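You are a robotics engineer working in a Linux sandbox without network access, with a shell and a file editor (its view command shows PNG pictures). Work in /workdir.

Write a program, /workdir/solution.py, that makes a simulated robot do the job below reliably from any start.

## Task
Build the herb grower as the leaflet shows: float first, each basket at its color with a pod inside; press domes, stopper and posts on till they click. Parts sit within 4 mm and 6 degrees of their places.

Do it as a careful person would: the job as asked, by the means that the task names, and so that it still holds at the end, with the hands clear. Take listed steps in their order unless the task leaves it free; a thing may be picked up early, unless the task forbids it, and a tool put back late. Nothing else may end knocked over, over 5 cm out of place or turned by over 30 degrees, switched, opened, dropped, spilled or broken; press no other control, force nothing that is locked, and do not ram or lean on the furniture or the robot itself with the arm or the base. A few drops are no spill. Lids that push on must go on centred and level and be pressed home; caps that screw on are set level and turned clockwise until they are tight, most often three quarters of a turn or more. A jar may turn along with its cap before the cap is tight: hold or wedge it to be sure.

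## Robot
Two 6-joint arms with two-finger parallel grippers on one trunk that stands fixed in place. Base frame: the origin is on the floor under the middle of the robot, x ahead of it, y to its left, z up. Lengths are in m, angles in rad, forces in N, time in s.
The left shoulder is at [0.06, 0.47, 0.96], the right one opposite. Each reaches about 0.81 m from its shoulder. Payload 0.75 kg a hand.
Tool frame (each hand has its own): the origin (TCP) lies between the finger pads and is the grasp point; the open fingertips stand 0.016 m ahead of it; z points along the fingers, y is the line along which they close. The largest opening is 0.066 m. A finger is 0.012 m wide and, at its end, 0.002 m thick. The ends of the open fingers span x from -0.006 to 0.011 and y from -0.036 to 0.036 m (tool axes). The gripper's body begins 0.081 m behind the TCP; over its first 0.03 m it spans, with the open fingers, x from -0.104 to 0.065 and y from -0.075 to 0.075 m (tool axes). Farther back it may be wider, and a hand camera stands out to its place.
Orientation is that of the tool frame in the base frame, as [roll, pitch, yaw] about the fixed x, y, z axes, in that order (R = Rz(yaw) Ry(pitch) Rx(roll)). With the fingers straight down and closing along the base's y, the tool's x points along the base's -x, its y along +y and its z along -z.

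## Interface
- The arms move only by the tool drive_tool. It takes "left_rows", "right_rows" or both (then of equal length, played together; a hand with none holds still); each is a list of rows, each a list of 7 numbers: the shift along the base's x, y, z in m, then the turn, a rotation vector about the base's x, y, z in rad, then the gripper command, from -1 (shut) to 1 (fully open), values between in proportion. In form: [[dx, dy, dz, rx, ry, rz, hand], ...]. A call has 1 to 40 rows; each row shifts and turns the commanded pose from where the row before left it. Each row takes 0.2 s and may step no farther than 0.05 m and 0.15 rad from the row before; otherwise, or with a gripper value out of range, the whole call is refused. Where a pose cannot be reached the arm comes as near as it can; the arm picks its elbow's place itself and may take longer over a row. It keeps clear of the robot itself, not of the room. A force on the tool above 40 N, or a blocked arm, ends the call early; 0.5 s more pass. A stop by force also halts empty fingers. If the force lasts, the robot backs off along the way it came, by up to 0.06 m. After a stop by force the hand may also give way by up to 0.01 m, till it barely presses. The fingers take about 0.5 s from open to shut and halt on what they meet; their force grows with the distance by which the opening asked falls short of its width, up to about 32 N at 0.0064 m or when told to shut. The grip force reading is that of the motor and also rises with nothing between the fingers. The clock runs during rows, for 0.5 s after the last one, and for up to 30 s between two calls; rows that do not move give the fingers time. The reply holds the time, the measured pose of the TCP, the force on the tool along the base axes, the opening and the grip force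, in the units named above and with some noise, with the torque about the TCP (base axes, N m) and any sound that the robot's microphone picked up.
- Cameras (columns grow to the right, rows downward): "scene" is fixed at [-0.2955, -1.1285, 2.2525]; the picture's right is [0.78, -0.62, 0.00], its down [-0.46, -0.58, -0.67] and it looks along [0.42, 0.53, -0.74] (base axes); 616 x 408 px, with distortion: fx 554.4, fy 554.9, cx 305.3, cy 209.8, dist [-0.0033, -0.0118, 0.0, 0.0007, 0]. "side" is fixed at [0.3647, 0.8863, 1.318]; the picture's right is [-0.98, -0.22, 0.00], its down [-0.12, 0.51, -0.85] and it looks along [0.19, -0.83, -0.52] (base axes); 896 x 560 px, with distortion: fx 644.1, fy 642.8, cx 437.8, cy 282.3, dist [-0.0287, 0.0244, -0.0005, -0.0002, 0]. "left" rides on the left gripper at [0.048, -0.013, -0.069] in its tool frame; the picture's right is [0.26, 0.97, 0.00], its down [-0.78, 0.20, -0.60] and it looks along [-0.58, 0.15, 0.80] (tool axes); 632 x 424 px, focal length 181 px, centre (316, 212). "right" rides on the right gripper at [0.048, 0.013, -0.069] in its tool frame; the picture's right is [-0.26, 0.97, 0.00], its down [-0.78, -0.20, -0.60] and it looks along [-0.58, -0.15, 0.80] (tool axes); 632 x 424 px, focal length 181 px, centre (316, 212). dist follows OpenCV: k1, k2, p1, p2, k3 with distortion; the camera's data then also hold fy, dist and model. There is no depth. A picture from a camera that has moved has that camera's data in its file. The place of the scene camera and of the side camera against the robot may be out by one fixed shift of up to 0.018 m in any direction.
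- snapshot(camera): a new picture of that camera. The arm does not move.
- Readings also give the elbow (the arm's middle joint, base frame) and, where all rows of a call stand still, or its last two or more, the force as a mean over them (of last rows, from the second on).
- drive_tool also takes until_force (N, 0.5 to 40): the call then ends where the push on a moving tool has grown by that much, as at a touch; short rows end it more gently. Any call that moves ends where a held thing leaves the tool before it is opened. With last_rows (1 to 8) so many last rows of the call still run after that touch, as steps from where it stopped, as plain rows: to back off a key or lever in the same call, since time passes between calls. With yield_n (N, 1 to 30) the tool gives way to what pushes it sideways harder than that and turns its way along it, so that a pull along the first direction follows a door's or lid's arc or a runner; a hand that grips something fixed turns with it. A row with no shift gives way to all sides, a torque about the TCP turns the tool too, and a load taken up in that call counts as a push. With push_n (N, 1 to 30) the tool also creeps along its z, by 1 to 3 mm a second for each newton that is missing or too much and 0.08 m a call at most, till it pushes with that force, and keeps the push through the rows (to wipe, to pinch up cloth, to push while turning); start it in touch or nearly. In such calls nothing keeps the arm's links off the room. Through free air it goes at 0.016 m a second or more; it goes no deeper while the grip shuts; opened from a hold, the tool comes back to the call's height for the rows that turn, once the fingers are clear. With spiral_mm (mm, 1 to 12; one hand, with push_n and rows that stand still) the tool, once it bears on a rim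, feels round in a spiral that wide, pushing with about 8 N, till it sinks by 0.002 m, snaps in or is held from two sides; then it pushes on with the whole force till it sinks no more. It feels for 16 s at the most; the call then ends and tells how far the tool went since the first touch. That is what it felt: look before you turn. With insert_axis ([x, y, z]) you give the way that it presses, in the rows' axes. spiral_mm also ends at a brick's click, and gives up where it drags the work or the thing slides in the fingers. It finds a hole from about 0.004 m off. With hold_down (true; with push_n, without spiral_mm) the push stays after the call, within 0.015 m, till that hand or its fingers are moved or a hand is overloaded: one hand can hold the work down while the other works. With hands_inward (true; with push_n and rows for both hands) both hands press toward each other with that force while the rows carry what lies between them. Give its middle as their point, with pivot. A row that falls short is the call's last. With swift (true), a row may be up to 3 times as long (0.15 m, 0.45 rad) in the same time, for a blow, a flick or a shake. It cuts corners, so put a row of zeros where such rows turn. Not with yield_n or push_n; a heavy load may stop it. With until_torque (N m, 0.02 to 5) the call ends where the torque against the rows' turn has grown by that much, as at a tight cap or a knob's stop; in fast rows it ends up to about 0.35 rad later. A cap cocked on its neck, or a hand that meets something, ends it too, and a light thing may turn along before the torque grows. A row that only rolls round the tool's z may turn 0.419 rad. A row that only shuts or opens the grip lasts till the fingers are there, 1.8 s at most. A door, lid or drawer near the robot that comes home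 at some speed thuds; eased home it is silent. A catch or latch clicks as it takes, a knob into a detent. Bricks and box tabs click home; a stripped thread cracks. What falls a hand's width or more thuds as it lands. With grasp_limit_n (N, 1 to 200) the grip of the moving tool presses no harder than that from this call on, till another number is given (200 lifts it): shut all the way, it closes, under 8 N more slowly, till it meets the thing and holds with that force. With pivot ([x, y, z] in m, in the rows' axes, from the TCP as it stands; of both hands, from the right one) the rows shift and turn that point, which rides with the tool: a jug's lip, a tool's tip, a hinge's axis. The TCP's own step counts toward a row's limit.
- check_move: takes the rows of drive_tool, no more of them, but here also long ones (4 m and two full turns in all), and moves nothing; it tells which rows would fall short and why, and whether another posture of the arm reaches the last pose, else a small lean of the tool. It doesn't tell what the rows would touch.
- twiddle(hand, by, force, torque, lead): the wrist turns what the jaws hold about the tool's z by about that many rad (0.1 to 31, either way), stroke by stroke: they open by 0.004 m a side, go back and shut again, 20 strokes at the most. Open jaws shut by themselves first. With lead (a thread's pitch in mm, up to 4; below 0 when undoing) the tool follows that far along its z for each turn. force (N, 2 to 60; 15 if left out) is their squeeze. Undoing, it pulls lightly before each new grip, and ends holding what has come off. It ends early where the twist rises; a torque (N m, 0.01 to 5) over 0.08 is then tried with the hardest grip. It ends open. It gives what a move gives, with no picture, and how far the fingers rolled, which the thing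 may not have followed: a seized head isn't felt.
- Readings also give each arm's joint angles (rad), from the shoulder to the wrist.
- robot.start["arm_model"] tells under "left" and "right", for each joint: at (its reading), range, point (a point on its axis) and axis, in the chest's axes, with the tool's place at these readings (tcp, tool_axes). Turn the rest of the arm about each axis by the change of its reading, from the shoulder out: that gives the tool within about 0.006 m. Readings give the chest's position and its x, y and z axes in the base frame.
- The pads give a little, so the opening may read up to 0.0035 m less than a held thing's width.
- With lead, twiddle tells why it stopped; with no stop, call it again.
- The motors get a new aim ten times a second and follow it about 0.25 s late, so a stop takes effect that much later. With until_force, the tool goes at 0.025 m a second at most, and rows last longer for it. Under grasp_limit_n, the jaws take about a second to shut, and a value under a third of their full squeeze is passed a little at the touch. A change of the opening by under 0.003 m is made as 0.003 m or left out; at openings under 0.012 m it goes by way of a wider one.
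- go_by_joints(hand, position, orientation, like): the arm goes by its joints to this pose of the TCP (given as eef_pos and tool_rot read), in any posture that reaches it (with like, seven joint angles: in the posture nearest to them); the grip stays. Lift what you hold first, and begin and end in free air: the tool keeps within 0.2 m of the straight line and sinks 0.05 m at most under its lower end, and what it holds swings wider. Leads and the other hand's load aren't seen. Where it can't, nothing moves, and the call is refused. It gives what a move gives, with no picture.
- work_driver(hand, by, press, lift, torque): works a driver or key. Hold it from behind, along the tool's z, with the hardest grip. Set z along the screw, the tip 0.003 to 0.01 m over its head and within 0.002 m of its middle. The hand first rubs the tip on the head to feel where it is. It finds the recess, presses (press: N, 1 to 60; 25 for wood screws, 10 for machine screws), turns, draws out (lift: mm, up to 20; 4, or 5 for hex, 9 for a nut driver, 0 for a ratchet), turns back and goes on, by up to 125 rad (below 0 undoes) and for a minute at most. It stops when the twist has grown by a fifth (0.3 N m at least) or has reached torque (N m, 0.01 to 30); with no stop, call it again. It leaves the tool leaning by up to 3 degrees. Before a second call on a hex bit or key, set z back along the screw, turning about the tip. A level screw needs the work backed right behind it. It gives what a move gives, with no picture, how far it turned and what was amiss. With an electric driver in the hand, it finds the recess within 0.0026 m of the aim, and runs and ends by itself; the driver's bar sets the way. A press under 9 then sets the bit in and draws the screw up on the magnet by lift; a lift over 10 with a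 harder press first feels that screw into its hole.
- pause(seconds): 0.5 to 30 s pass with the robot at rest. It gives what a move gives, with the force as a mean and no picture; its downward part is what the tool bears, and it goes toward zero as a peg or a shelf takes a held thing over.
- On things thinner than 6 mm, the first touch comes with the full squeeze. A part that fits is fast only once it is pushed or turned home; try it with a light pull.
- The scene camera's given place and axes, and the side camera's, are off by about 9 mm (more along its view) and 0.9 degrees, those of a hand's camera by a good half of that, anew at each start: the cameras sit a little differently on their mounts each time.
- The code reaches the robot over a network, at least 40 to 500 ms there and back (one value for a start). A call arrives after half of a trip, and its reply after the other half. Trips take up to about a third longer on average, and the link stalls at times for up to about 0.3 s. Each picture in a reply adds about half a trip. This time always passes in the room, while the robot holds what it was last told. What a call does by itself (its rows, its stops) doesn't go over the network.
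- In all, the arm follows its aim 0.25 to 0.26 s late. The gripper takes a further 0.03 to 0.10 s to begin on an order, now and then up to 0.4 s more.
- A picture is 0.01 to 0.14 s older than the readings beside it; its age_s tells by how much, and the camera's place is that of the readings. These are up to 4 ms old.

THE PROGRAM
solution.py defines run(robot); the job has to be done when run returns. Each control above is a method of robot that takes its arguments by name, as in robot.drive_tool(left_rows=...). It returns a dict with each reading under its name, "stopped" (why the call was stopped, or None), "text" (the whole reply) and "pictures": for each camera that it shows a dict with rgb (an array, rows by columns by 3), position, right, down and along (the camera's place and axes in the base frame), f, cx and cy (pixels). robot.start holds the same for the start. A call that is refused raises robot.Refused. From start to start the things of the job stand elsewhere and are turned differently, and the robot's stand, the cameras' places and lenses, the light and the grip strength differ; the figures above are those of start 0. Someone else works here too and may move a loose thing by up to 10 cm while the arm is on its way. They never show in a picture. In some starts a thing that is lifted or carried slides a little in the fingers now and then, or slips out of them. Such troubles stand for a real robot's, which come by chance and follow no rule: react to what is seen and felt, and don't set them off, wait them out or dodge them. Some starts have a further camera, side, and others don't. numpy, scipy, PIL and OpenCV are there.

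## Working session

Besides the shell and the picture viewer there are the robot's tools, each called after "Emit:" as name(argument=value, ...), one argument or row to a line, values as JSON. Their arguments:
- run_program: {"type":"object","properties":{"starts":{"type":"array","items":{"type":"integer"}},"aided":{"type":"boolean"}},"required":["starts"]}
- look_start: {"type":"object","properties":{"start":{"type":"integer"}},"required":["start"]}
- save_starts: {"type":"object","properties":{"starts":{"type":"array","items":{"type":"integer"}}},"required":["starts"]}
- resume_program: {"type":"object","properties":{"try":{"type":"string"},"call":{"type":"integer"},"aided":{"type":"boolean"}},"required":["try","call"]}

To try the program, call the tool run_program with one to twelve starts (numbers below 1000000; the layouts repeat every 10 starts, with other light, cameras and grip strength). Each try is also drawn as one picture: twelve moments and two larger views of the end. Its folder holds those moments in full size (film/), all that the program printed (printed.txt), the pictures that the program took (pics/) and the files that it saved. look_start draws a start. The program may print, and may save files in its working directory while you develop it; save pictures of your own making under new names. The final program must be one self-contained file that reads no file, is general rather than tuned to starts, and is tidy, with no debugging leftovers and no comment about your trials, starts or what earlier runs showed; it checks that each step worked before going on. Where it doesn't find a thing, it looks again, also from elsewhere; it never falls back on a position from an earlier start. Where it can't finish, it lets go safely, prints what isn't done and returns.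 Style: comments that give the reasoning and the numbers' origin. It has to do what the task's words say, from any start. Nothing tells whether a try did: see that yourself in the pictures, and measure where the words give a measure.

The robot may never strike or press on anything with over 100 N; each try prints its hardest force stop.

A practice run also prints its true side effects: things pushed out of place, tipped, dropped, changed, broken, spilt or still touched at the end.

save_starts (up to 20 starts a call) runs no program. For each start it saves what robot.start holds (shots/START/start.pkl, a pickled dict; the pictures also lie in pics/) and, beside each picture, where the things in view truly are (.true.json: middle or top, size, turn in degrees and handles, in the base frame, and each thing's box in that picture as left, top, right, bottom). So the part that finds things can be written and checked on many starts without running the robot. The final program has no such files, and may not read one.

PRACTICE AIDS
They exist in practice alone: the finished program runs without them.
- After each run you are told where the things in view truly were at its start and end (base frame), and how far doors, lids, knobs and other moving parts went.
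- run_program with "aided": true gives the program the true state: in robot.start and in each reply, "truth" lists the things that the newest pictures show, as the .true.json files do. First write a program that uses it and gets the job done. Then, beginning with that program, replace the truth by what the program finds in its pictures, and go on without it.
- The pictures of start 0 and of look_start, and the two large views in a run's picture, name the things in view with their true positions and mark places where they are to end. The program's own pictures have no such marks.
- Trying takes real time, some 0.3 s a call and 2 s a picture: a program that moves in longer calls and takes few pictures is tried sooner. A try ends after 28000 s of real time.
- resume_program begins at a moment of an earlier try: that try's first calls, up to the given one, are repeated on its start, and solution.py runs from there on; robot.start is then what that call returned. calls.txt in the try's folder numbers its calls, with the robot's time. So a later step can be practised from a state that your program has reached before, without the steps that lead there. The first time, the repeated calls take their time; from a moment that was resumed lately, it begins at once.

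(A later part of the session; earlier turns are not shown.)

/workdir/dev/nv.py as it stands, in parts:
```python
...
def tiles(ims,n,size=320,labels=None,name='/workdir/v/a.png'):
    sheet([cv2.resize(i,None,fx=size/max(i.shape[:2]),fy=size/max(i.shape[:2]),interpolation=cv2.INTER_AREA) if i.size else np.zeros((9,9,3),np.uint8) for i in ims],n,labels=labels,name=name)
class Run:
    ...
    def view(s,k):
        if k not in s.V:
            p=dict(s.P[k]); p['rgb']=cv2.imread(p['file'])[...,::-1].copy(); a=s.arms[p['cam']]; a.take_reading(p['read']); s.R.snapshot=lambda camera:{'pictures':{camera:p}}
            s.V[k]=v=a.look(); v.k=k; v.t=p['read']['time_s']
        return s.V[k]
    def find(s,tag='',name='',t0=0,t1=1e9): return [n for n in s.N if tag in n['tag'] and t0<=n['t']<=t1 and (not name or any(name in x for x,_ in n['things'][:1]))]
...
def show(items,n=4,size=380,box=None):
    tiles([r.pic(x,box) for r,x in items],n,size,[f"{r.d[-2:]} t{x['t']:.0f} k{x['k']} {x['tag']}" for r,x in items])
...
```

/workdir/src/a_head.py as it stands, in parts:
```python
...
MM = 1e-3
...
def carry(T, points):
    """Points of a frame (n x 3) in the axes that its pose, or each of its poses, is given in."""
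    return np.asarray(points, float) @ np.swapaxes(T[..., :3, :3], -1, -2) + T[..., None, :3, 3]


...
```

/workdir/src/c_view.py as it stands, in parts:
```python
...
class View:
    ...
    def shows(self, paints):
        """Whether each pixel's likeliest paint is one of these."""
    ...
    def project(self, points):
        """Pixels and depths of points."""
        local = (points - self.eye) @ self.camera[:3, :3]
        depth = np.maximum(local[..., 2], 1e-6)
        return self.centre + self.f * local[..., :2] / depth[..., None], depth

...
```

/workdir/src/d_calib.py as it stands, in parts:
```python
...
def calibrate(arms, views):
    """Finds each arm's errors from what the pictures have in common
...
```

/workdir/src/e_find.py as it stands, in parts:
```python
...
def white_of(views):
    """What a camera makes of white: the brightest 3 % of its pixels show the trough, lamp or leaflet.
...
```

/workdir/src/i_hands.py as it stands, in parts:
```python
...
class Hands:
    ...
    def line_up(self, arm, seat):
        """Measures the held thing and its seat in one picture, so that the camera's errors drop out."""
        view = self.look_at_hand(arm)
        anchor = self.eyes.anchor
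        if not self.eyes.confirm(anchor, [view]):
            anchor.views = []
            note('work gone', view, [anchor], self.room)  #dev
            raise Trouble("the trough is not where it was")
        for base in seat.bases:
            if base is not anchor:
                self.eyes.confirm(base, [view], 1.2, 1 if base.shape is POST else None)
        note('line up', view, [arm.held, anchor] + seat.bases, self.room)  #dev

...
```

```bash
cd /workdir && ls runs | tail -15; ls runs/008_start33; cat runs/008_start33/out.txt | cut -c1-200 | head -60; cat util.py | head -60
```

```text
007_start25
007_start26
007_start27
007_start28
007_start29
008_start30
008_start31
008_start32
008_start33
008_start34
008_start35
008_start36
008_start37
008_start38
008_start39
calls.txt
film
film.png
log.pkl
out.txt
pics
printed.txt
solution.py
93 calibrated [array([  2.5,   5.2,   2.4,  13.5, -26.4,  40.2,  -2.3,   1.3,  -4.3,  -1. ,  -6.2,  -0.7,  -0.5,   0.5,   1.4]), array([-14.7,  -3.7,  10.8,  25.9,   6.1,  41.7,  -6. ,   0. ,   6.7,  
93   weak trough 0.37 0.34 [830.5 213.4 769.9]
93   weak trough 0.37 0.33 [825.7 220.9 774.1]
93   weak trough 0.36 0.34 [827.5 214.  774.2]
93   weak trough 0.36 0.34 [828.4 218.4 772. ]
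93   weak trough 0.36 0.33 [826.9 221.  774.2]
93   weak trough 0.36 0.33 [827.  218.4 774.2]
93 locate deck 0.94 0.47 lean 0.24 [524.1 534.2 762.6] 
93 locate lamp bar 0.87 0.25 lean 0.84 [523.2 426.8 764.5] 
93 locate green basket 0.59 0.64 lean 0.52 [ 586.4 -253.   777.4] 
93 locate purple basket 0.59 0.69 lean 0.7 [ 432.6 -263.8  779.5] 
93 locate yellow basket 0.58 0.57 lean 0.63 [ 664.3 -249.2  777.2] 
93 locate red basket 0.63 0.74 lean 1.05 [ 509.9 -258.6  778.7] 
93 locate float 0.65 0.57 lean 3.75 [611.1 -58.1 787.9] 
93 locate stopper 0.63 0.8 lean 79.81 [399.7 -66.5 762.8] 
93 locate pod 0.75 0.53 lean 1.36 [ 579.9 -183.5  769.8] 
93 locate pod 0.83 0.44 lean 0.77 [ 449.3 -136.4  772.6] 
93 locate pod 0.69 0.49 lean 1.6 [ 655.6 -179.3  770.6] 
93 locate pod 0.64 0.52 lean 2.37 [ 383.2 -191.9  772.4] 
93 locate dome 0.53 0.71 lean 1.62 [ 378.4 -124.2  763.6] 
93 locate dome 0.48 0.77 lean 0.65 [556.7 -97.  763.4] 
93 locate dome 0.45 0.82 lean 4.0 [ 652.1 -112.2  762.9] 
93 locate dome 0.46 0.7 lean 2.71 [ 499.5 -121.7  763.7] 
93 locate small tray 0.69 0.87 lean 0.69 [ 540.6 -164.6  766.1] 
93 locate large tray 0.76 0.72 lean 0.4 [523.6 471.5 750. ] 
93 locate post 0.83 0.3 lean 0.27 [573.1 366.3 833.2] 
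93 locate post 0.81 0.3 lean 0.18 [473.  366.7 833.5] 
93 locate leaflet 0.86 0.35 lean 58.97 [857.3 137.  871.4] 
212 calibrated [array([  3.4,   4.4,   5.7,  13.4, -28.7,  41.3,  -2.5,   1. ,  -3.5,  -1.7,  -5.4,  -0.7,  -0.4,   1.3,   2.1]), array([-14.5,  -4.3,   9.6,  26.1,   7. ,  40.4,  -4.8,  -1.6,   8.8, 
212   weak trough 0.38 0.45 [831.6 209.6 769. ]
212   weak trough 0.39 0.42 [831.8 215.1 768.2]
212   weak trough 0.38 0.42 [830.9 213.1 769.4]
212   weak trough 0.37 0.43 [832.  207.8 768.9]
212   weak trough 0.36 0.43 [829.5 214.8 771.2]
212   weak trough 0.36 0.4 [830.8 211.4 770.3]
317 calibrated [array([  3.1,   7. ,   5.5,  13.3, -29.3,  41.4,  -2.7,   0.9,  -3.6,  -1.9,  -5.2,  -0.7,  -0.6,   1.1,   3.6]), array([-15.2,  -3.1,   8.1,  26.3,   7. ,  40.3,  -4.5,  -1.7,   8.7, 
317   weak trough 0.37 0.49 [827.3 219.5 773.3]
317   weak trough 0.38 0.46 [829.2 218.6 770.9]
317   weak trough 0.36 0.48 [828.3 214.1 772.6]
317   weak trough 0.37 0.46 [828.1 217.4 772.4]
317   weak trough 0.37 0.45 [830.3 216.2 769.5]
317   weak trough 0.38 0.43 [830.2 213.8 769.7]
import pickle,glob,cv2,numpy as np,re,os
from scipy.spatial.transform import Rotation as Rot
np.set_printoptions(precision=4,suppress=True,linewidth=200)
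def rundir(r):
    return r if '/' in str(r) else glob.glob(f'/workdir/runs/{int(r):03d}_*')[0]
def calls(r):
    f=open(rundir(r)+'/log.pkl','rb'); L=[]
    while True:
        try: L.append(pickle.load(f))
        except Exception: return L
def pics(r,load=True,upto=10**9):
    """every picture after the start, with the readings before it"""
    d=rundir(r); files=sorted([f for f in glob.glob(d+'/pics/*.png') if not os.path.basename(f).startswith('000_')],key=lambda f:int(os.path.basename(f).split('_')[0]))
    out=[];last=None;k=0
    for i,(name,kw,rep) in enumerate(calls(r)):
        if 'left_eef_pos' in rep: last=rep
        if name=='snapshot':
            if k>=upto: break
            c=kw['camera']; p=dict(rep['pictures'][c]); p['cam']=c; p['file']=files[k]; k+=1; p['call']=i
            assert p['file'].endswith(c+'.png')
            if load: p['rgb']=cv2.imread(p['file'])[...,::-1].copy()
            p['read']=last; p['truth']=rep.get('truth'); out.append(p)
    return out
def sheet(ims,n,name='/workdir/v/a.png',scale=1,labels=None,rgb=True):
    ims=[cv2.resize(np.ascontiguousarray(i[...,::-1] if rgb else i),None,fx=scale,fy=scale,interpolation=cv2.INTER_CUBIC if scale>1 else cv2.INTER_AREA) for i in ims]
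    h=max(i.shape[0] for i in ims);w=max(i.shape[1] for i in ims)
    S=np.zeros((h*((len(ims)+n-1)//n),w*n,3),np.uint8)
    for k,i in enumerate(ims):
        if labels is not None: cv2.putText(i,str(labels[k]),(3,16),0,0.55,(0,255,255),2)
        S[k//n*h:k//n*h+i.shape[0],k%n*w:k%n*w+i.shape[1]]=i
    cv2.imwrite(name,S)
```

View /workdir/start0/pics/000_side.png

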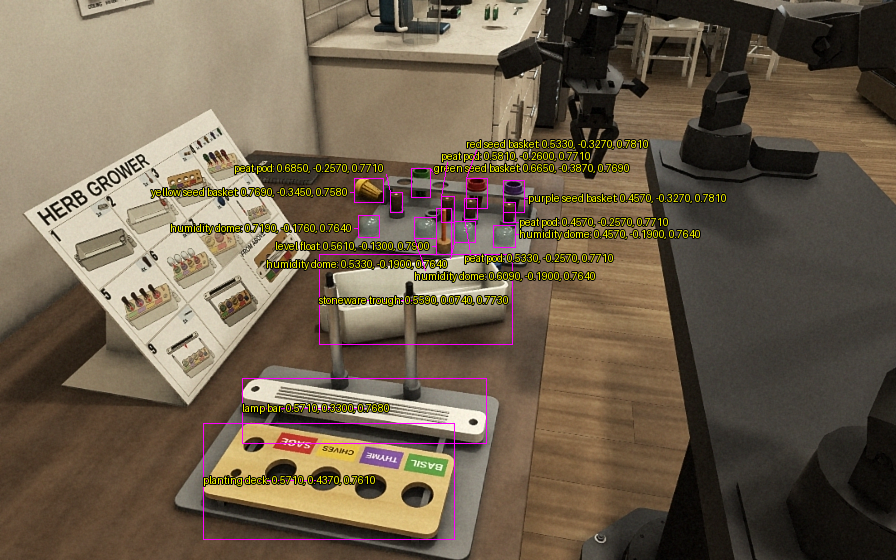

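```bash
cd /workdir && cat > dev/t33.py <<'E'
from nv import *
r=Run('008_start33')
print([ (t['name'],np.round(t['centre'],3),t.get('turn')) for t in r.L[0][2]['truth'] if 'trough' in t['name']])
V=[r.view(k) for k in range(20)]
calibrate(list(r.arms.values()),V)
for a in r.arms.values(): a.white=white_of([v for v in V if v.arm is a]); print(a.white*100)
ims=[]
for k in (6,7,8,17):
    v=V[k]; ims.append(v.rgb); m=v.shows(['white']); o=v.rgb.copy(); o[m]=(255,0,255); o[v.shows(['grey'])]=(0,0,255); o[v.shows(['clear'])]=(0,255,255); ims.append(o)
tiles(ims,4,480)
E
cd dev && python t33.py
```

```text
[('stoneware trough', array([0.5, 0.2, 0.8]), None)]
[  5.1   1.9 537.4]
[  4.9  -4.2 539.6]
```

View /workdir/v/a.png

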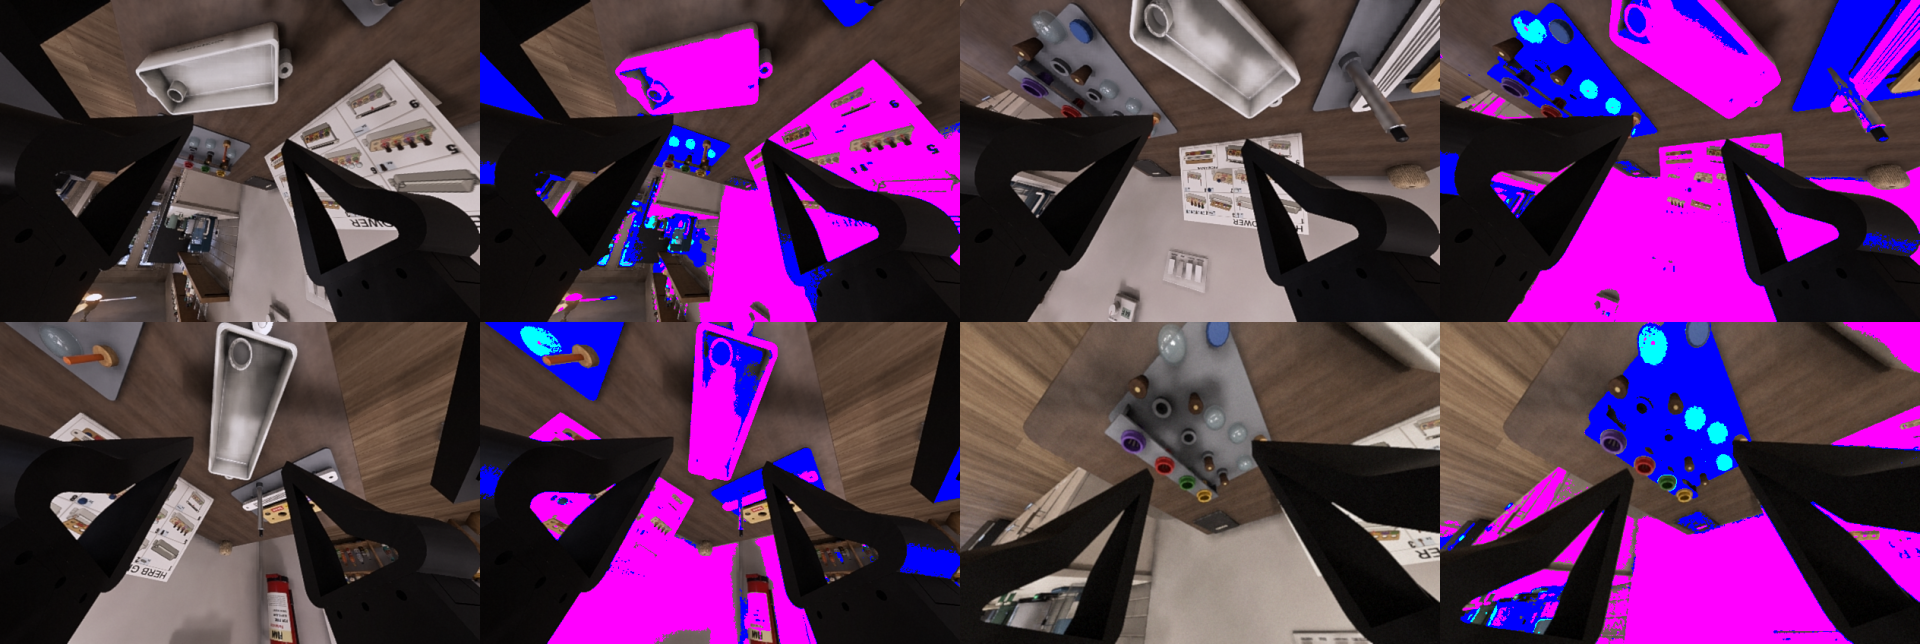

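```bash
cd /workdir && grep -v '\] ' runs/008_start32/out.txt | grep -v locate | cut -c1-150 | tail -42; echo; awk '$1>1290' runs/008_start39/out.txt | grep -v '^[0-9]*   \[' | grep -v confirm | cut -c1-170 | head -100
```

```text
97 calibrated [array([ 13.7,  -0.4,  -0.3, -58.6, -19.1,  53. ,  -4.1,   2.6,  -1.1,   7.3,  -9. ,  -0.9,  -0.7,   0.2,  -0.1]), array([-9.1,  2. , -9
97 labels {'green': array([93.,  0.,  0.,  0.]), 'purple': array([ 0., 94.,  0.,  0.]), 'yellow': array([ 0.,  0., 95.,  0.]), 'red': array([ 0.,  0.,
97 ===== float
140 pull? worst inf 3.5 [-100.   20.    0.    0.    0.   30.]
140 pinch right 1.97 -43.34 [ 51.1 -52.2  62. ]
159 shut trough 5.9 5.5 32.1 [-1.3 -1.5 -3.4  0.   3.1 -0.5]
184 pull? worst inf 4.43 [-20.  20.   0.   0.   0.  15.]
184 pinch left 0.01 0.09 [-101.   -52.2   62. ]
189 TROUBLE the trough is not where it was
197 pull? worst inf 4.43 [-20.  20.   0.   0.   0.  15.]
197 pinch left 0.0 -0.04 [-101.   -52.2   62. ]
202 TROUBLE the trough is not where it was
209 pull? worst inf 4.43 [-20.  20.   0.   0.   0.  15.]
209 pinch left 0.01 -0.05 [-101.   -52.2   62. ]
214 TROUBLE the trough is not where it was
221 pull? worst inf 4.43 [-20.  20.   0.   0.   0.  15.]
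237 pick float right 1.95
253 shut float 6.5 7.4 27.0 [-0.3 -0.1  0.8 -0.8 -3.3  3.1]
255 place float right True 1.38
280 ===== deck
293 pick deck left 1.94
305 shut deck 17.0 21.0 32.2 [ 1.6 -0.1  2.7  0.3 -0.8  1.1]
308 place deck left True 1.48
335 ===== red basket
358 pick red basket right 1.02
377 shut red basket 34.4 34.8 9.4 [ 0.3  0.8 -1.  -0.3  5.2  6.7]
379 place red basket right True 2.99
407 ===== green basket
416 pick green basket right 6.21
427 shut green basket 34.4 34.8 9.8 [-0.9  0.4  0.5  1.6 -1.8 -1.9]
429 place green basket right True 4.7
439 TROUBLE the trough is not where it was
448 place green basket right True 4.81
455 TROUBLE the trough is not where it was
464 place green basket right True 4.77
471 TROUBLE the trough is not where it was
480 place green basket right True 4.73
487 TROUBLE the trough is not where it was

1294   weak dome 0.13 0.21 [ 579.7 -242.3  765. ]
1294   weak dome 0.13 0.19 [ 473.7 -227.6  757.9]
1294   weak dome 0.05 0.0 [ 530.3 -219.1  762.7]
1294   weak dome 0.0 0.0 [ 581.7 -262.   726.1]
1294   weak dome 0.0 0.0 [ 476.7 -229.   726.1]
1310 locate dome 0.62 0.89 lean 0.96 [ 456.3 -211.5  764.6] [-73.4   6.5   1.9]
1320 locate dome 0.67 0.85 lean 2.88 [ 456.1 -212.3  766.7] [-0.1 -0.8  2.1]
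1320 pick dome right 2.98
1333 down [ 1.4  0.1  0.6  2.6  0.1 -1.1] [-0.5 -0.   0.7  0.1 -0.3 -3.3] tilt 0.0
1335 shut dome 40.6 40.2 10.0 [ 0.5  0.  -0.6 -0.1  0.3  3.3]
1338 in hand dome 0 0.69 0.8 first 0.69 0.8 [-0.  -0.2  3.1] [-0.4  1.8  0.3] w 40.6
1338 place dome right False 2.98
1348 in hand dome 0 0.79 0.46 first 0.79 0.46 [ 0.3  0.1 -0.5] [0.1 0.1 0.4] w 40.6
1351 set down [ 0.4  0.7  2.9 -0.7  0.4  6. ] [410.  -88.  738.7]
1356 pick dome left 2.26
1372 down [ 1.6 -1.6  3.  -9.7 -0.1  3.8] [ 0.7  0.8 -0.3  4.1 -1.  -7.4] tilt 20.0
1374 shut dome 40.3 40.2 9.7 [ 0.1 -0.9  1.6 -6.8 -2.1 10.9]
1376 in hand dome 0 0.57 0.36 first 0.57 0.36 [ 0.6 -0.6  0.9] [-0.1  3.2  0.2] w 40.3
1376 place dome left True 1.67
1382 in hand dome 0 0.6 0.04 first 0.6 0.04 [ 0.5  0.  -0.5] [-1.4  1.4  0.6] w 40.3
1384 in hand dome 0 0.6 0.16 first 0.6 0.16 [ 1.1 -1.2 -2.1] [-0.2  1.3  0.1] w 40.3
1390 above [0. 0.] [ 1.1  0.2 15.9  0.5 -3.4  4.3] tilt 24.58
1392 lower 4.0 11.42 [  4.2   1.   11.4  -0.4 -16.1  -2. ] [0.4, -2.2, 13.4]
1393 lower -1.5 6.68 [  4.5   0.3   6.6  -7.9 -18.4  -0.4] [-3.1, 5.6, 10.6]
1396 press 5 -3.74 [-3.4 -1.4 -3.7 -8.2 21.7  2. ] [3.0, -1.0, 10.3] 39.5
1399 press 10 -4.1 [ -8.6  -3.8  -4.  -34.1  42.4  20.1] [6.3, -7.9, 10.3] 33.6
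1404 press 15 -3.73 [ -9.3  -5.4  -3.6 -31.   51.   15.7] [-5.5, 7.2, 25.3] 29.7
1409    ! 645 stopped in row 22 (left hand): the force on the tool passed its limit at 44 N (the readings are from after the stop); the commanded pose is now the measured
1409 press 20 -3.41 [ -9.1  -5.9  -3.3 -38.3  55.   12.9] [2.9, -4.8, 0.7] 29.7
1413    ! 646 stopped in row 20 (left hand): the force on the tool passed its limit at 47 N (the readings are from after the stop); the commanded pose is now the measured
1413 press 26 -3.5 [ -9.5  -6.   -3.4 -45.7  65.1  16.8] [3.6, -5.3, -0.2] 29.0
1418    ! 647 stopped in row 19 (left hand): the force on the tool passed its limit at 47 N (the readings are from after the stop); the commanded pose is now the measured
1418 press 32 -3.46 [-10.   -6.6  -3.3 -52.5  73.   25.2] [-0.9, 0.8, -0.2] 29.0
1419 eased -3.51 False
1424 seated? dome False [-11.3  -7.6  -0.3] 0.0
1424 ===== dome on the yellow basket
1438 locate dome 0.67 0.83 lean 1.97 [ 605.2 -220.8  766.4] [-0.1  0.3  0.5]
1438 pick dome right 3.11
1448 down [ 1.1  0.5 -0.6  3.9 -1.8 -8.5] [-0.8 -0.7 -0.9  0.   3.5 -1.8] tilt 10.0
1450 shut dome 40.6 40.2 9.6 [ 1.1  1.7  2.2  3.6 -3.3  7.8]
1452 in hand dome 0 0.63 0.84 first 0.63 0.84 [-0.2 -0.5  1.8] [-0.2  1.2 -0.2] w 40.6
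1452 place dome right False 3.03
1463 in hand dome 0 0.75 0.61 first 0.75 0.61 [-0.4  0.2  0.1] [-0.2  1.6  0.2] w 40.6
1466 set down [ 1.3 -0.1  0.5  1.2 -3.3  1.8] [410.  -88.  738.7]
1471 pick dome left 2.16
1488 down [ 0.5  0.5 -2.4 -0.1  0.9  1.3] [-2.4  0.3 -2.6  5.8  4.6 -2.5] tilt 20.0
1490 shut dome 40.3 40.2 9.5 [ 1.5  0.9 -0.7 -4.5 -3.2  0.6]
1492 in hand dome 4 0.54 0.49 first 0.42 0.51 [-2.1  0.2  1.5] [ 0.  -3.5  0. ] w 40.3
1492 place dome left True 1.25
1497 in hand dome 0 0.61 0.33 first 0.61 0.33 [-0.3 -0.4 -1.1] [-0.1  4.7  0.2] w 40.3
1500 in hand dome 0 0.7 0.1 first 0.7 0.1 [ 0.5 -0.2 -0.4] [-0.9  1.7  0.4] w 40.3
1504 above [0. 0.] [ 0.2 -0.2 15.6  1.5  0.  -0.5] tilt 23.24
1505 lower 4.0 5.62 [-0.6  0.4  5.6 -1.5 -4.2 -5. ] [-0.4, 0.1, 5.8]
1506 lower -1.5 5.02 [  0.8  -0.8   5.   -5.8 -11.2  -8.2] [-7.4, 5.5, 10.8]
1509 press 5 3.95 [ 1.1 -0.7  3.9 -5.2 -4.9  5. ] [-6.0, 5.9, 13.0] 40.3
1511 press 10 -7.21 [-3.3  1.7 -7.1 -4.6 19.5 12.2] [5.3, -3.6, 12.9] 40.3
1513 press 15 -7.18 [-5.2  2.1 -7.1  1.2 30.3 12.4] [1.3, -1.3, 2.0] 40.3
1516 press 20 -7.42 [-5.4  2.2 -7.3 -5.1 39.6 25.4] [-0.4, 1.9, 13.1] 40.3
1520 press 26 -7.55 [-5.7  2.3 -7.4 -7.  41.1 28.3] [6.6, -4.2, 18.7] 40.3
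1525 press 32 -7.52 [-5.8  2.5 -7.4 -8.2 43.9 25.6] [7.8, -5.8, 24.5] 40.3
1526 eased -7.2 False
1532 seated? dome True [-4.6  1.2  3.3] 1.49
1532 ===== dome on the red basket
1547 locate dome 0.59 0.88 lean 4.0 [ 682.1 -223.8  765.1] [ 1.3 -0.5 -1.3]
1547 pick dome right 4.03
1555 down [  1.8   0.3   3.    7.6 -11.5  -0.7] [ 0.2 -0.1  2.3  2.9 -3.5 -1.6] tilt 20.0
1557 shut dome 40.3 40.2 9.8 [ 1.8  0.9  4.5 -1.2 -3.5  4.9]
1560 in hand dome 0 0.66 0.86 first 0.66 0.86 [-1.6 -0.8  0.6] [-0.7  3.9 -0.7] w 40.3
1560 place dome right False 3.22
1575 in hand dome 0 0.77 0.56 first 0.77 0.56 [-1.2  0.3  2.3] [-1.  -1.7  0.1] w 40.3
1577 set down [-1.   1.1  2.9 -4.3  0.8  7.8] [410.  -88.  738.7]
1583 pick dome left 2.14
1601 down [ 0.7 -1.7  2.6 -2.4 -2.9  0.7] [ 0.7 -1.7  2.7 -4.2 -3.7  0.2] tilt 20.0
1604 shut dome 39.9 40.2 9.7 [-1.5  2.7 -6.   5.   6.8 -1.4]
1606 in hand dome 0 0.52 0.42 first 0.52 0.42 [-0.2 -0.6 -0.2] [-0.6  0.   0.1] w 39.9
1606 place dome left True 1.48
1612 in hand dome 0 0.54 0.33 first 0.54 0.33 [ 0.6 -0.2  0.7] [ 1.6 -3.1 -0.5] w 39.9
1614 in hand dome 0 0.56 0.06 first 0.56 0.06 [ 0.6 -0.2 -0.4] [-2.   9.5  1.1] w 39.9
1619 above [0. 0.] [ 0.2  0.8 16.   1.1  2.1  1.1] tilt 16.65
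1621 lower 4.0 11.61 [  1.4   0.1  11.6  -8.6 -10.9  -1. ] [-0.3, 0.3, 11.2]
1623 lower -1.5 9.41 [  1.7  -0.2   9.3 -14.7 -13.6   0.2] [0.2, 2.0, 13.8]
1626 press 5 0.48 [  1.9   0.9   0.5  10.6 -10.   -3.7] [-11.3, 7.0, 11.5] 38.8
1628 press 10 0.24 [  1.8   1.1   0.3  12.4 -12.5  -4.3] [-1.6, -0.1, 19.2] 38.8
1630 press 15 0.21 [  1.9   1.    0.3  22.1 -17.5  -5.7] [5.3, -4.6, 29.0] 38.8
1633 press 20 0.2 [  1.5   0.9   0.3  29.5 -25.1 -10. ] [3.7, -4.4, 33.0] 38.8
1636    ! 750 stopped in row 15 (left hand): the force on the tool passed its limit at 45 N (the readings are from after the stop); the commanded pose is now the measured
1636 press 26 0.23 [  0.9   0.9   0.4  36.2 -29.5 -13.2] [6.6, -4.2, 1.9] 38.8
1640    ! 751 stopped in row 16 (left hand): the force on the tool passed its limit at 43 N (the readings are from after the stop); the commanded pose is now the measured
1640 press 32 0.02 [  0.6   0.9   0.2  50.5 -28.5 -20.7] [6.2, -3.1, 2.1] 38.5
1642 eased 0.12 False
1645    ! 754 heard: thud
1647 seated? dome False [ 1.7  0.5 -2.1] 0.0
1647 ===== stopper
1663 locate stopper 0.94 0.82 lean 0.65 [459.  -95.1 751.5] [-0.8  1.  -0.1]
1663 pick stopper right 2.68
1672 down [-0.1 -0.1 -0.3  0.7  1.7  2.9] [-0.1 -0.1 -0.3  0.7  1.7  2.9] tilt 0.0
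1674 shut stopper 28.3 29.4 32.8 [ 0.1  0.7  0.3  3.9 -1.3 -2.6]
1676 in hand stopper 0 0.79 0.85 first 0.79 0.85 [1.4 0.1 0.3] [  0.6 -15.    0.1] w 28.3
1676 place stopper right False 2.83
1686 in hand stopper 0 0.78 0.87 first 0.78 0.87 [ 0.  -0.1 -0.2] [ 0.2 -4.  -0.1] w 28.3
```

```bash
cd /workdir && cat > dev/t32.py <<'E'
from nv import *
r=Run('008_start32')
A=r.find('hover','trough')[1:2]+r.find('work gone')[:1]+r.find('line up',t0=379,t1=407)[:2]
r2=Run('008_start39')
B=r2.find('line up',t0=1380,t1=1392)[:2]+r2.find('line up',t0=1495,t1=1505)[:2]
show([(r,x) for x in A]+[(r2,x) for x in B],4,480)
E
cd dev && python t32.py; grep -n -B1 'TROUBLE' ../runs/008_start32/out.txt | head -3;  grep -E '^(189|439|455) ' ../runs/008_start32/out.txt | cut -c1-160
```

```text
42-189   [25] hover
43:189 TROUBLE the trough is not where it was
--
189 confirm trough 0.0 0.0 [0. 0. 0.] [0. 0. 0.]
189   [25] hover
189 TROUBLE the trough is not where it was
439 in hand green basket 0 0.87 0.62 first 0.87 0.62 [-0.1  0.   0.4] [-0.   0.4 -0.1] w 34.4
439   [61] held
439 confirm deck 0.0 0.0 [0. 0. 0.] [0. 0. 0.]
439   [61] work gone
439 TROUBLE the trough is not where it was
455 in hand green basket 0 0.88 0.69 first 0.88 0.69 [ 0.1  0.  -0. ] [ 0.1  0.1 -0.2] w 34.4
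455   [64] held
455 confirm deck 0.0 0.0 [0. 0. 0.] [0. 0. 0.]
455   [64] work gone
455 TROUBLE the trough is not where it was
```

View /workdir/v/a.png

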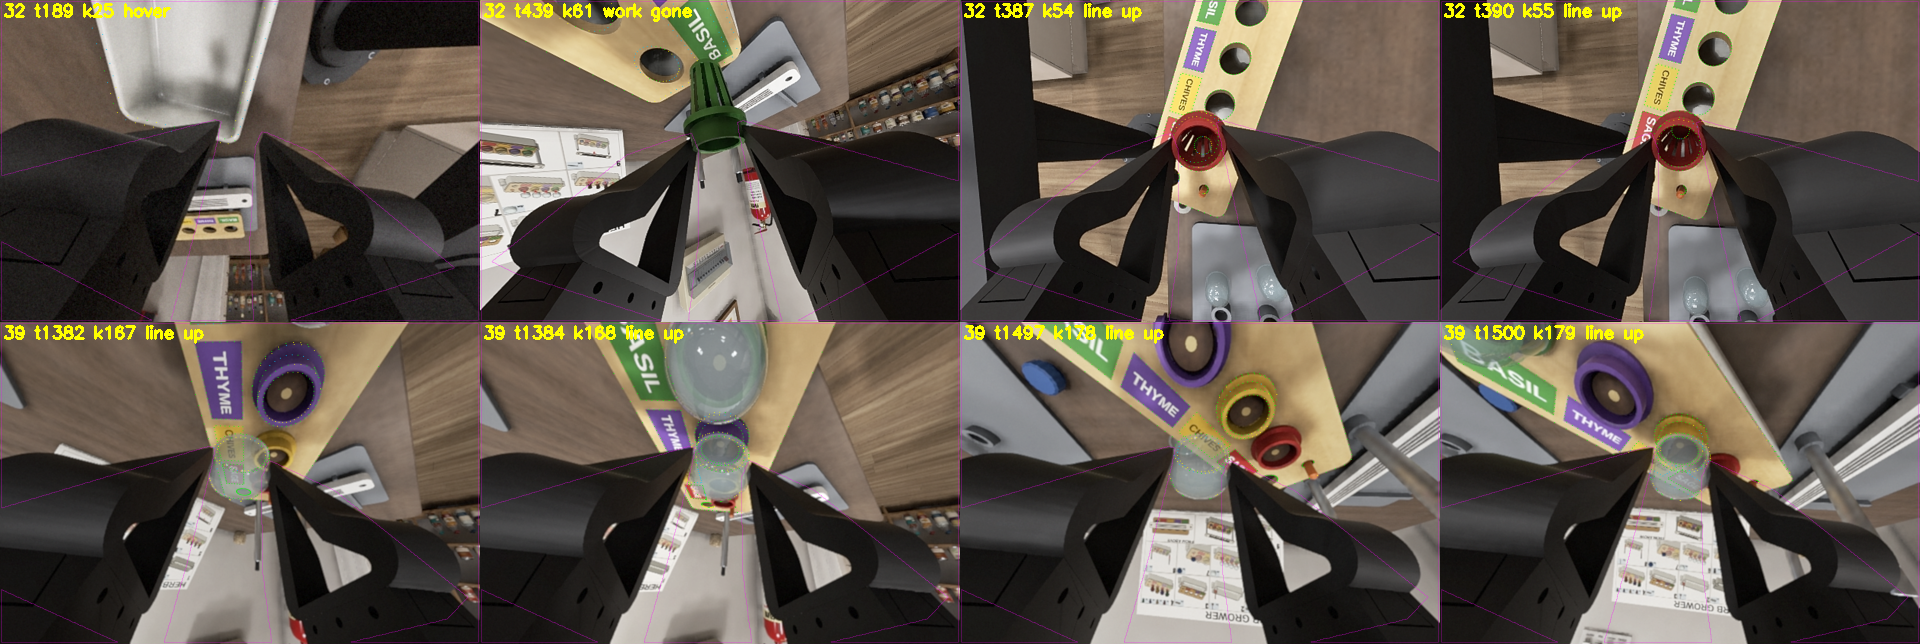

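```bash
cd /workdir && awk '$1>1690' runs/008_start39/out.txt | grep -E 'lower|press|above|seated|heard|eased|shut|down' | cut -c1-150 | head -24; echo; grep -E 'lower|press|seated|heard|=====' runs/008_start39/out.txt | awk '$1<1290' | cut -c1-130 | head -52; grep -n "arms=\|, arms" src/[hij]*.py | head
```

```text
1694   [197] set down
1712 down [-0.3  1.5 -1.6  7.6 -0.7  0.2] [ 1.3 -1.4  3.7 -4.8 -2.3 -2.2] tilt 20.0
1755 down [ 0.3  0.5 -1.3  7.  -1.1 -1. ] [ 0.2  0.7 -1.4  2.2  0.4  1.2] tilt 20.0
1757 shut stopper 28.3 29.4 33.0 [-0.1 -0.9  0.8 -2.2 -2.8  0.4]
1769 above [0. 0.] [ 0.3 -0.5 12.6 -2.9  5.6 -1. ] tilt 16.07
1770 lower 0.5 2.38 [-0.3  0.5  2.4 -0.1 -5.7  2.2] [6.0, -4.2, 6.9]
1772 lower -1.5 1.54 [  1.8  -1.8   1.5  -5.7 -11.8  -6.7] [-4.6, 2.2, 2.4]
1773 press 5 -3.63 [ -0.5  -2.   -3.6 -14.8   6.2   9.5] [3.5, -1.8, 6.9] 28.3
1776 press 10 -3.5 [ -1.8  -0.5  -3.5 -20.9  11.9   6.3] [22.4, -13.2, 4.3] 28.3
1778    ! 809 heard: snap
1778 press 15 -5.51 [ -2.2  -1.2  -5.4 -22.6  21.4  11.1] [-6.8, 7.5, 18.4] 28.3
1782 press 20 -5.42 [ -2.3  -0.8  -5.3 -41.   33.8  23.7] [0.7, 2.8, 11.5] 28.3
1786 press 26 -5.22 [ -2.6  -0.1  -5.1 -48.1  35.7  26.6] [5.6, -0.1, 20.7] 28.3
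1792 press 32 -6.78 [ -2.5  -0.3  -6.6 -55.3  50.6  35.5] [5.2, -3.9, 1.2] 28.3
1793 eased -6.76 False
1798 seated? stopper True [-1.1 -1.9 -3.2] 1.92
1798   [205] seated
1818 down [ 0.7 -0.3  0.9 -0.4 -0.5 -0.1] [ 0.7 -0.3  0.9 -0.4 -0.5 -0.1] tilt 0.0
1820 shut post 13.6 14.8 33.1 [-0.8  0.2 -1.   1.3  2.3  2.3]

97 ===== float
262 lower 26.0 26.99 [-1.  -1.3 27.   0.1  0.8 -1.1] [1.3, -0.7, 3.6]
264 lower -1.5 6.93 [ 0.4 -2.6  6.9 -4.  -5.9 -7.5] [3.5, -2.1, 16.4]
270 lower 26.0 26.36 [-0.7 -0.6 26.3 -3.2  1.7 -7.2] [0.1, -1.2, 4.5]
273 lower -1.5 5.7 [ 0.6 -2.   5.7 -3.1 -2.8 -3.5] [4.2, -2.1, 14.5]
279 lower 26.0 36.26 [  2.2  -1.2  36.3  -6.3 -16.1  -0.1] [5.2, -2.5, 16.5]
288 lower 26.0 25.57 [-0.3 -1.2 25.5 -6.5  2.4 -0.3] [2.0, -1.3, 4.1]
291 lower -1.5 2.85 [-0.  -1.7  2.8 -6.8 -4.2 -0.6] [1.8, -2.0, 11.2]
296 seated? float True [-2.8 -3.2  1.7] 0.64
296   [38] seated
296 ===== deck
339 lower 16.0 16.07 [ 0.5  0.3 16.   0.4 -2.  -0.6] [0.1, 0.3, 3.1]
340 lower -1.5 1.86 [ 0.3  0.4  1.8 -2.5 -3.2 -6. ] [-2.3, 3.5, 8.3]
346 seated? deck True [2.8 2.  0.6] 0.38
346   [45] seated
346 ===== purple basket
407 lower 35.0 35.35 [ 0.  -0.3 35.3  0.4 -2.  -2.3] [1.9, 3.3, 4.5]
410 lower -1.5 3.1 [ 0.3  0.4  3.   6.  -6.5 -0.6] [-0.2, -0.1, 7.5]
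419 lower 35.0 34.54 [-1.5 -0.1 34.6  1.   1.3  0.5] [-2.9, -7.4, 2.8]
422 lower -1.5 2.73 [ 0.3  0.4  2.6 10.3 -5.3 -1.1] [2.7, 5.2, 6.6]
427 seated? purple basket True [-0.1  0.7  2.2] 0.22
427   [55] seated
427 ===== red basket
586 lower 35.0 34.1 [-0.5 -0.5 34.1  0.9 -1.   1. ] [1.7, -0.6, 3.5]
588 lower -1.5 0.64 [ 0.3 -0.1  0.6 -0.8 -3.7 -3.9] [1.6, -0.7, 6.7]
594 seated? red basket True [-0.6  0.9  0.6] 1.43
594   [72] seated
594 ===== green basket
640 lower 35.0 33.58 [ 0.2 -1.5 33.6 -6.7  3.6 -4.4] [-4.3, -8.6, 3.0]
643 lower -1.5 2.05 [ 0.6 -0.   2.   0.3 -3.6 -1.3] [2.4, 3.0, 6.1]
648 seated? green basket True [-0.2 -0.7  1.8] 0.14
648   [79] seated
648 ===== yellow basket
782 lower 35.0 34.22 [-0.  -0.4 34.2  1.1  4.1 -0.8] [1.5, -0.2, 3.5]
785 lower -1.5 1.11 [ 0.1 -0.1  1.1  2.6 -1.3  1.5] [-1.7, 1.4, 7.5]
790 seated? yellow basket True [-0.9 -1.5  1. ] 2.5
790   [96] seated
790 ===== pod in the green basket
839 lower 25.0 26.26 [-0.8  1.2 26.3 -2.6  2.5  2.6] [3.3, 4.8, 5.6]
841 lower -1.5 -3.34 [-1.1 -0.3 -3.3 -1.9  3.4  1. ] [-4.0, -6.2, 1.5]
846 seated? pod True [-0.3  0.5  0.6] 0.99
846   [103] seated
846 ===== pod in the purple basket
937 lower 25.0 24.02 [-0.2  0.4 24.   1.5 -1.1 -1.9] [0.8, -0.3, 4.9]
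939 lower -1.5 -1.27 [ 0.4  0.5 -1.3 -0.6  0.7  1. ] [-1.3, 1.5, 5.2]
944 seated? pod True [ 0.4 -1.3  1.6] 0.76
944   [114] seated
944 ===== pod in the yellow basket
1037 lower 25.0 25.34 [ 0.7 -0.8 25.3 -1.4  0.4 -0.3] [1.1, -0.8, 3.9]
1040 lower -1.5 -0.47 [ 0.9 -1.4 -0.5 -6.1 -4.8  2.4] [3.4, -3.0, 7.5]
1045 seated? pod True [ 0.4 -1.3 -1. ] 0.84
1045   [125] seated
src/h_eyes.py:28:    def __init__(self, room, arms):
src/h_eyes.py:29:        self.room, self.arms, self.surveys = room, arms, 0
```

```bash
cd /workdir && cat > dev/m1.py <<'E'
from nv import *
import itertools
r=Run('008_start39')
# median picture per camera and opening: the fingers are what stays
G={}
for k,p in enumerate(r.P): G.setdefault((p['cam'],int(round(p['read'][p['cam']+'_grip_width']*1000/2)*2)),[]).append(k)
print({k:len(v) for k,v in G.items() if len(v)>4})
ims=[];lab=[]
NEW=[np.array([(x, y, 17) for x in (-5.5, 7.5) for y in (-0.7, 3)]+[(-28, -0.7, -40), (29, -0.7, -40), (17, 23, -40), (-28, -0.7, -68), (29, -0.7, -66), (20, 30, -60)]),
     np.array([(x,y,z) for x in (-12,14) for y,z in ((20,-36),(34,-41),(43,-52),(46,-75),(15,-75))])]
for key in [('left',66),('right',66),('left',40),('right',34),('right',6),('left',14)]:
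    if key not in G: continue
    ks=G[key][:25]; V=[r.view(k) for k in ks]; m=np.percentile([v.rgb for v in V],70,axis=0); im=cv2.resize((255*(m/255.)**.55).astype(np.uint8),None,fx=2,fy=2); v=V[0]
    for side in(1,-1):
        for F,c in zip(NEW,((255,0,255),(0,255,0))):
            px=np.clip(v.project(carry(v.tool,(F*MM+[0,v.opening/2,0])*[1,side,1]))[0],-2e4,2e4); cv2.polylines(im,[cv2.convexHull(np.int32(px*2))],True,c,2)
    ims.append(im); lab.append(str(key))
tiles(ims,3,600,lab)
E
cd dev && python m1.py
```

```text
{('left', 66): 12, ('right', 66): 18, ('left', 6): 6, ('left', 38): 5, ('right', 46): 16, ('right', 34): 9, ('left', 46): 8, ('left', 34): 8, ('right', 40): 17, ('right', 36): 18, ('right', 24): 9, ('left', 24): 9, ('left', 36): 6, ('right', 50): 7, ('right', 52): 19, ('left', 40): 14, ('left', 14): 11}
```

View /workdir/v/a.png

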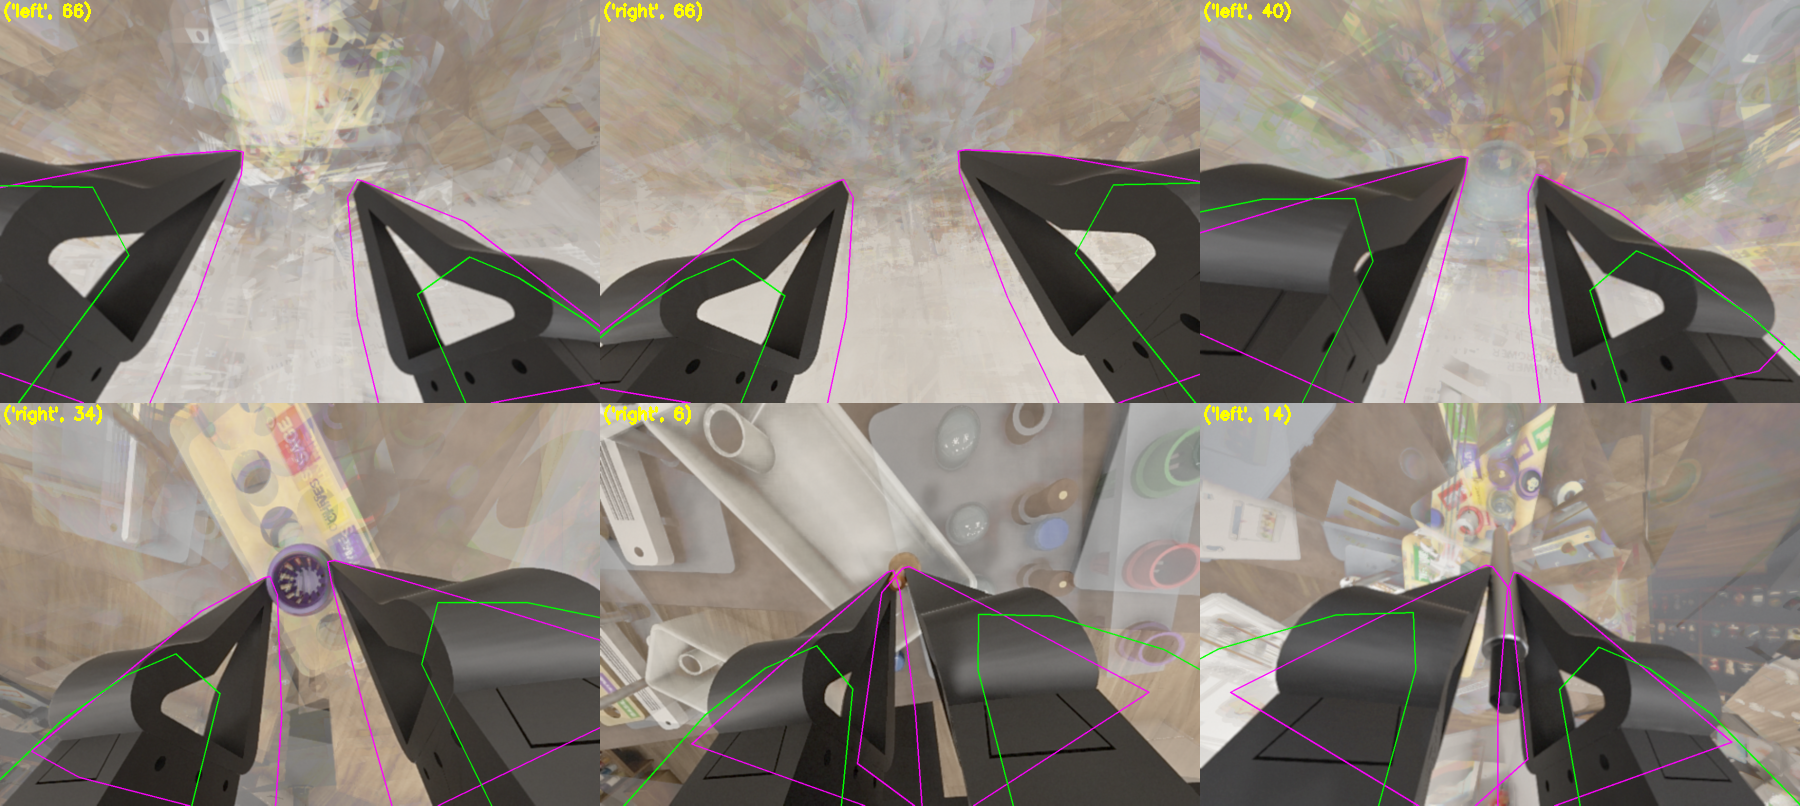

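```bash
cd /workdir && cat > dev/m2.py <<'E'
from nv import *
S=[]
for d in ('008_start39',):
    r=Run(d); G={}
    for k,p in enumerate(r.P): G.setdefault((p['cam'],int(round(p['read'][p['cam']+'_grip_width']*1000/2)*2)),[]).append(k)
    for key in [('left',66),('right',66),('left',40),('right',34),('right',6),('left',14),('right',52),('left',24),('right',24)]:
        V=[r.view(k) for k in G[key][:25]]; m=np.percentile([v.rgb.max(-1) for v in V],80,axis=0); f=np.uint8(m<62)
        f=cv2.morphologyEx(f,cv2.MORPH_OPEN,np.ones((2,2))); f[-1]=1; f[250:,0]=1; f[250:,-1]=1
        n,l=cv2.connectedComponents(f); f=np.uint8(l==l[-1,0]); S.append((V[0],f,m,key))
def pieces(p):
    A=[(x,y,17) for x in (-5.5,7.5) for y in (-.7,3)]+[(p[0],-.7,p[1]),(p[2],-.7,p[3]),(p[4],p[5],p[6])]
    B=[(x,y,z) for y,x,z in p[7:].reshape(-1,3)]
    return np.array(A),np.array(B)
def mask(v,p):
    m=np.zeros((424,632),np.uint8)
    for side in(1,-1):
        for F in pieces(p):
            px=np.clip(v.project(carry(v.tool,(F*MM+[0,v.opening/2,0])*[1,side,1]))[0],-2e4,2e4); cv2.fillConvexPoly(m,cv2.convexHull(np.int32(px)),1)
    return m
Y=np.arange(424)[:,None]; W=np.where(Y<260,1,.25)
def cost(p): return sum((W*(np.where(f>mask(v,p),6,0)+(f<mask(v,p))))[::2,::2].sum() for v,f,_,_ in S)+20*np.abs(p-p0).sum()*.1
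p0=np.array([-16,-42,22,-42,17,20,-40, 2,-16,-45, 2,-16,-75, 2,24,-75, 4,22,-45, 12,26,-42, 36,26,-42, 36,30,-60, 36,-16,-70.])
p=p0.copy(); c=cost(p); g=np.random.default_rng(0); t=time.time()
while time.time()-t<150:
    q=p+np.round(g.normal(size=len(p))*3)*(g.random(len(p))<.12); d=cost(q)
    if d<c: p,c=q,d
print(c,cost(p0)); print(*pieces(p),sep='\n')
ims=[]
for v,f,m,key in S[:6]:
    im=np.repeat((255*(m/255.)**.55).astype(np.uint8)[...,None],3,2); cv2.drawContours(im,cv2.findContours(mask(v,p),1,1)[0],-1,(255,0,255),1); im[...,1][f>0]+=25; ims.append(im)
tiles(ims,3,520)
E
cd dev && python m2.py
```

```text
17287.75 47996.75
[[ -5.5  -0.7  17. ]
 [ -5.5   3.   17. ]
 [  7.5  -0.7  17. ]
 [  7.5   3.   17. ]
 [ -9.   -0.7 -41. ]
 [ 23.   -0.7 -32. ]
 [ 18.   24.  -35. ]]
[[-26.   4. -39.]
 [-16.  11. -91.]
 [ 39.   3. -66.]
 [ 19.  -1. -36.]
 [ 24.  12. -43.]
 [ 22.  34. -40.]
 [ 36.  12. -68.]
 [-14.  47. -72.]]
```

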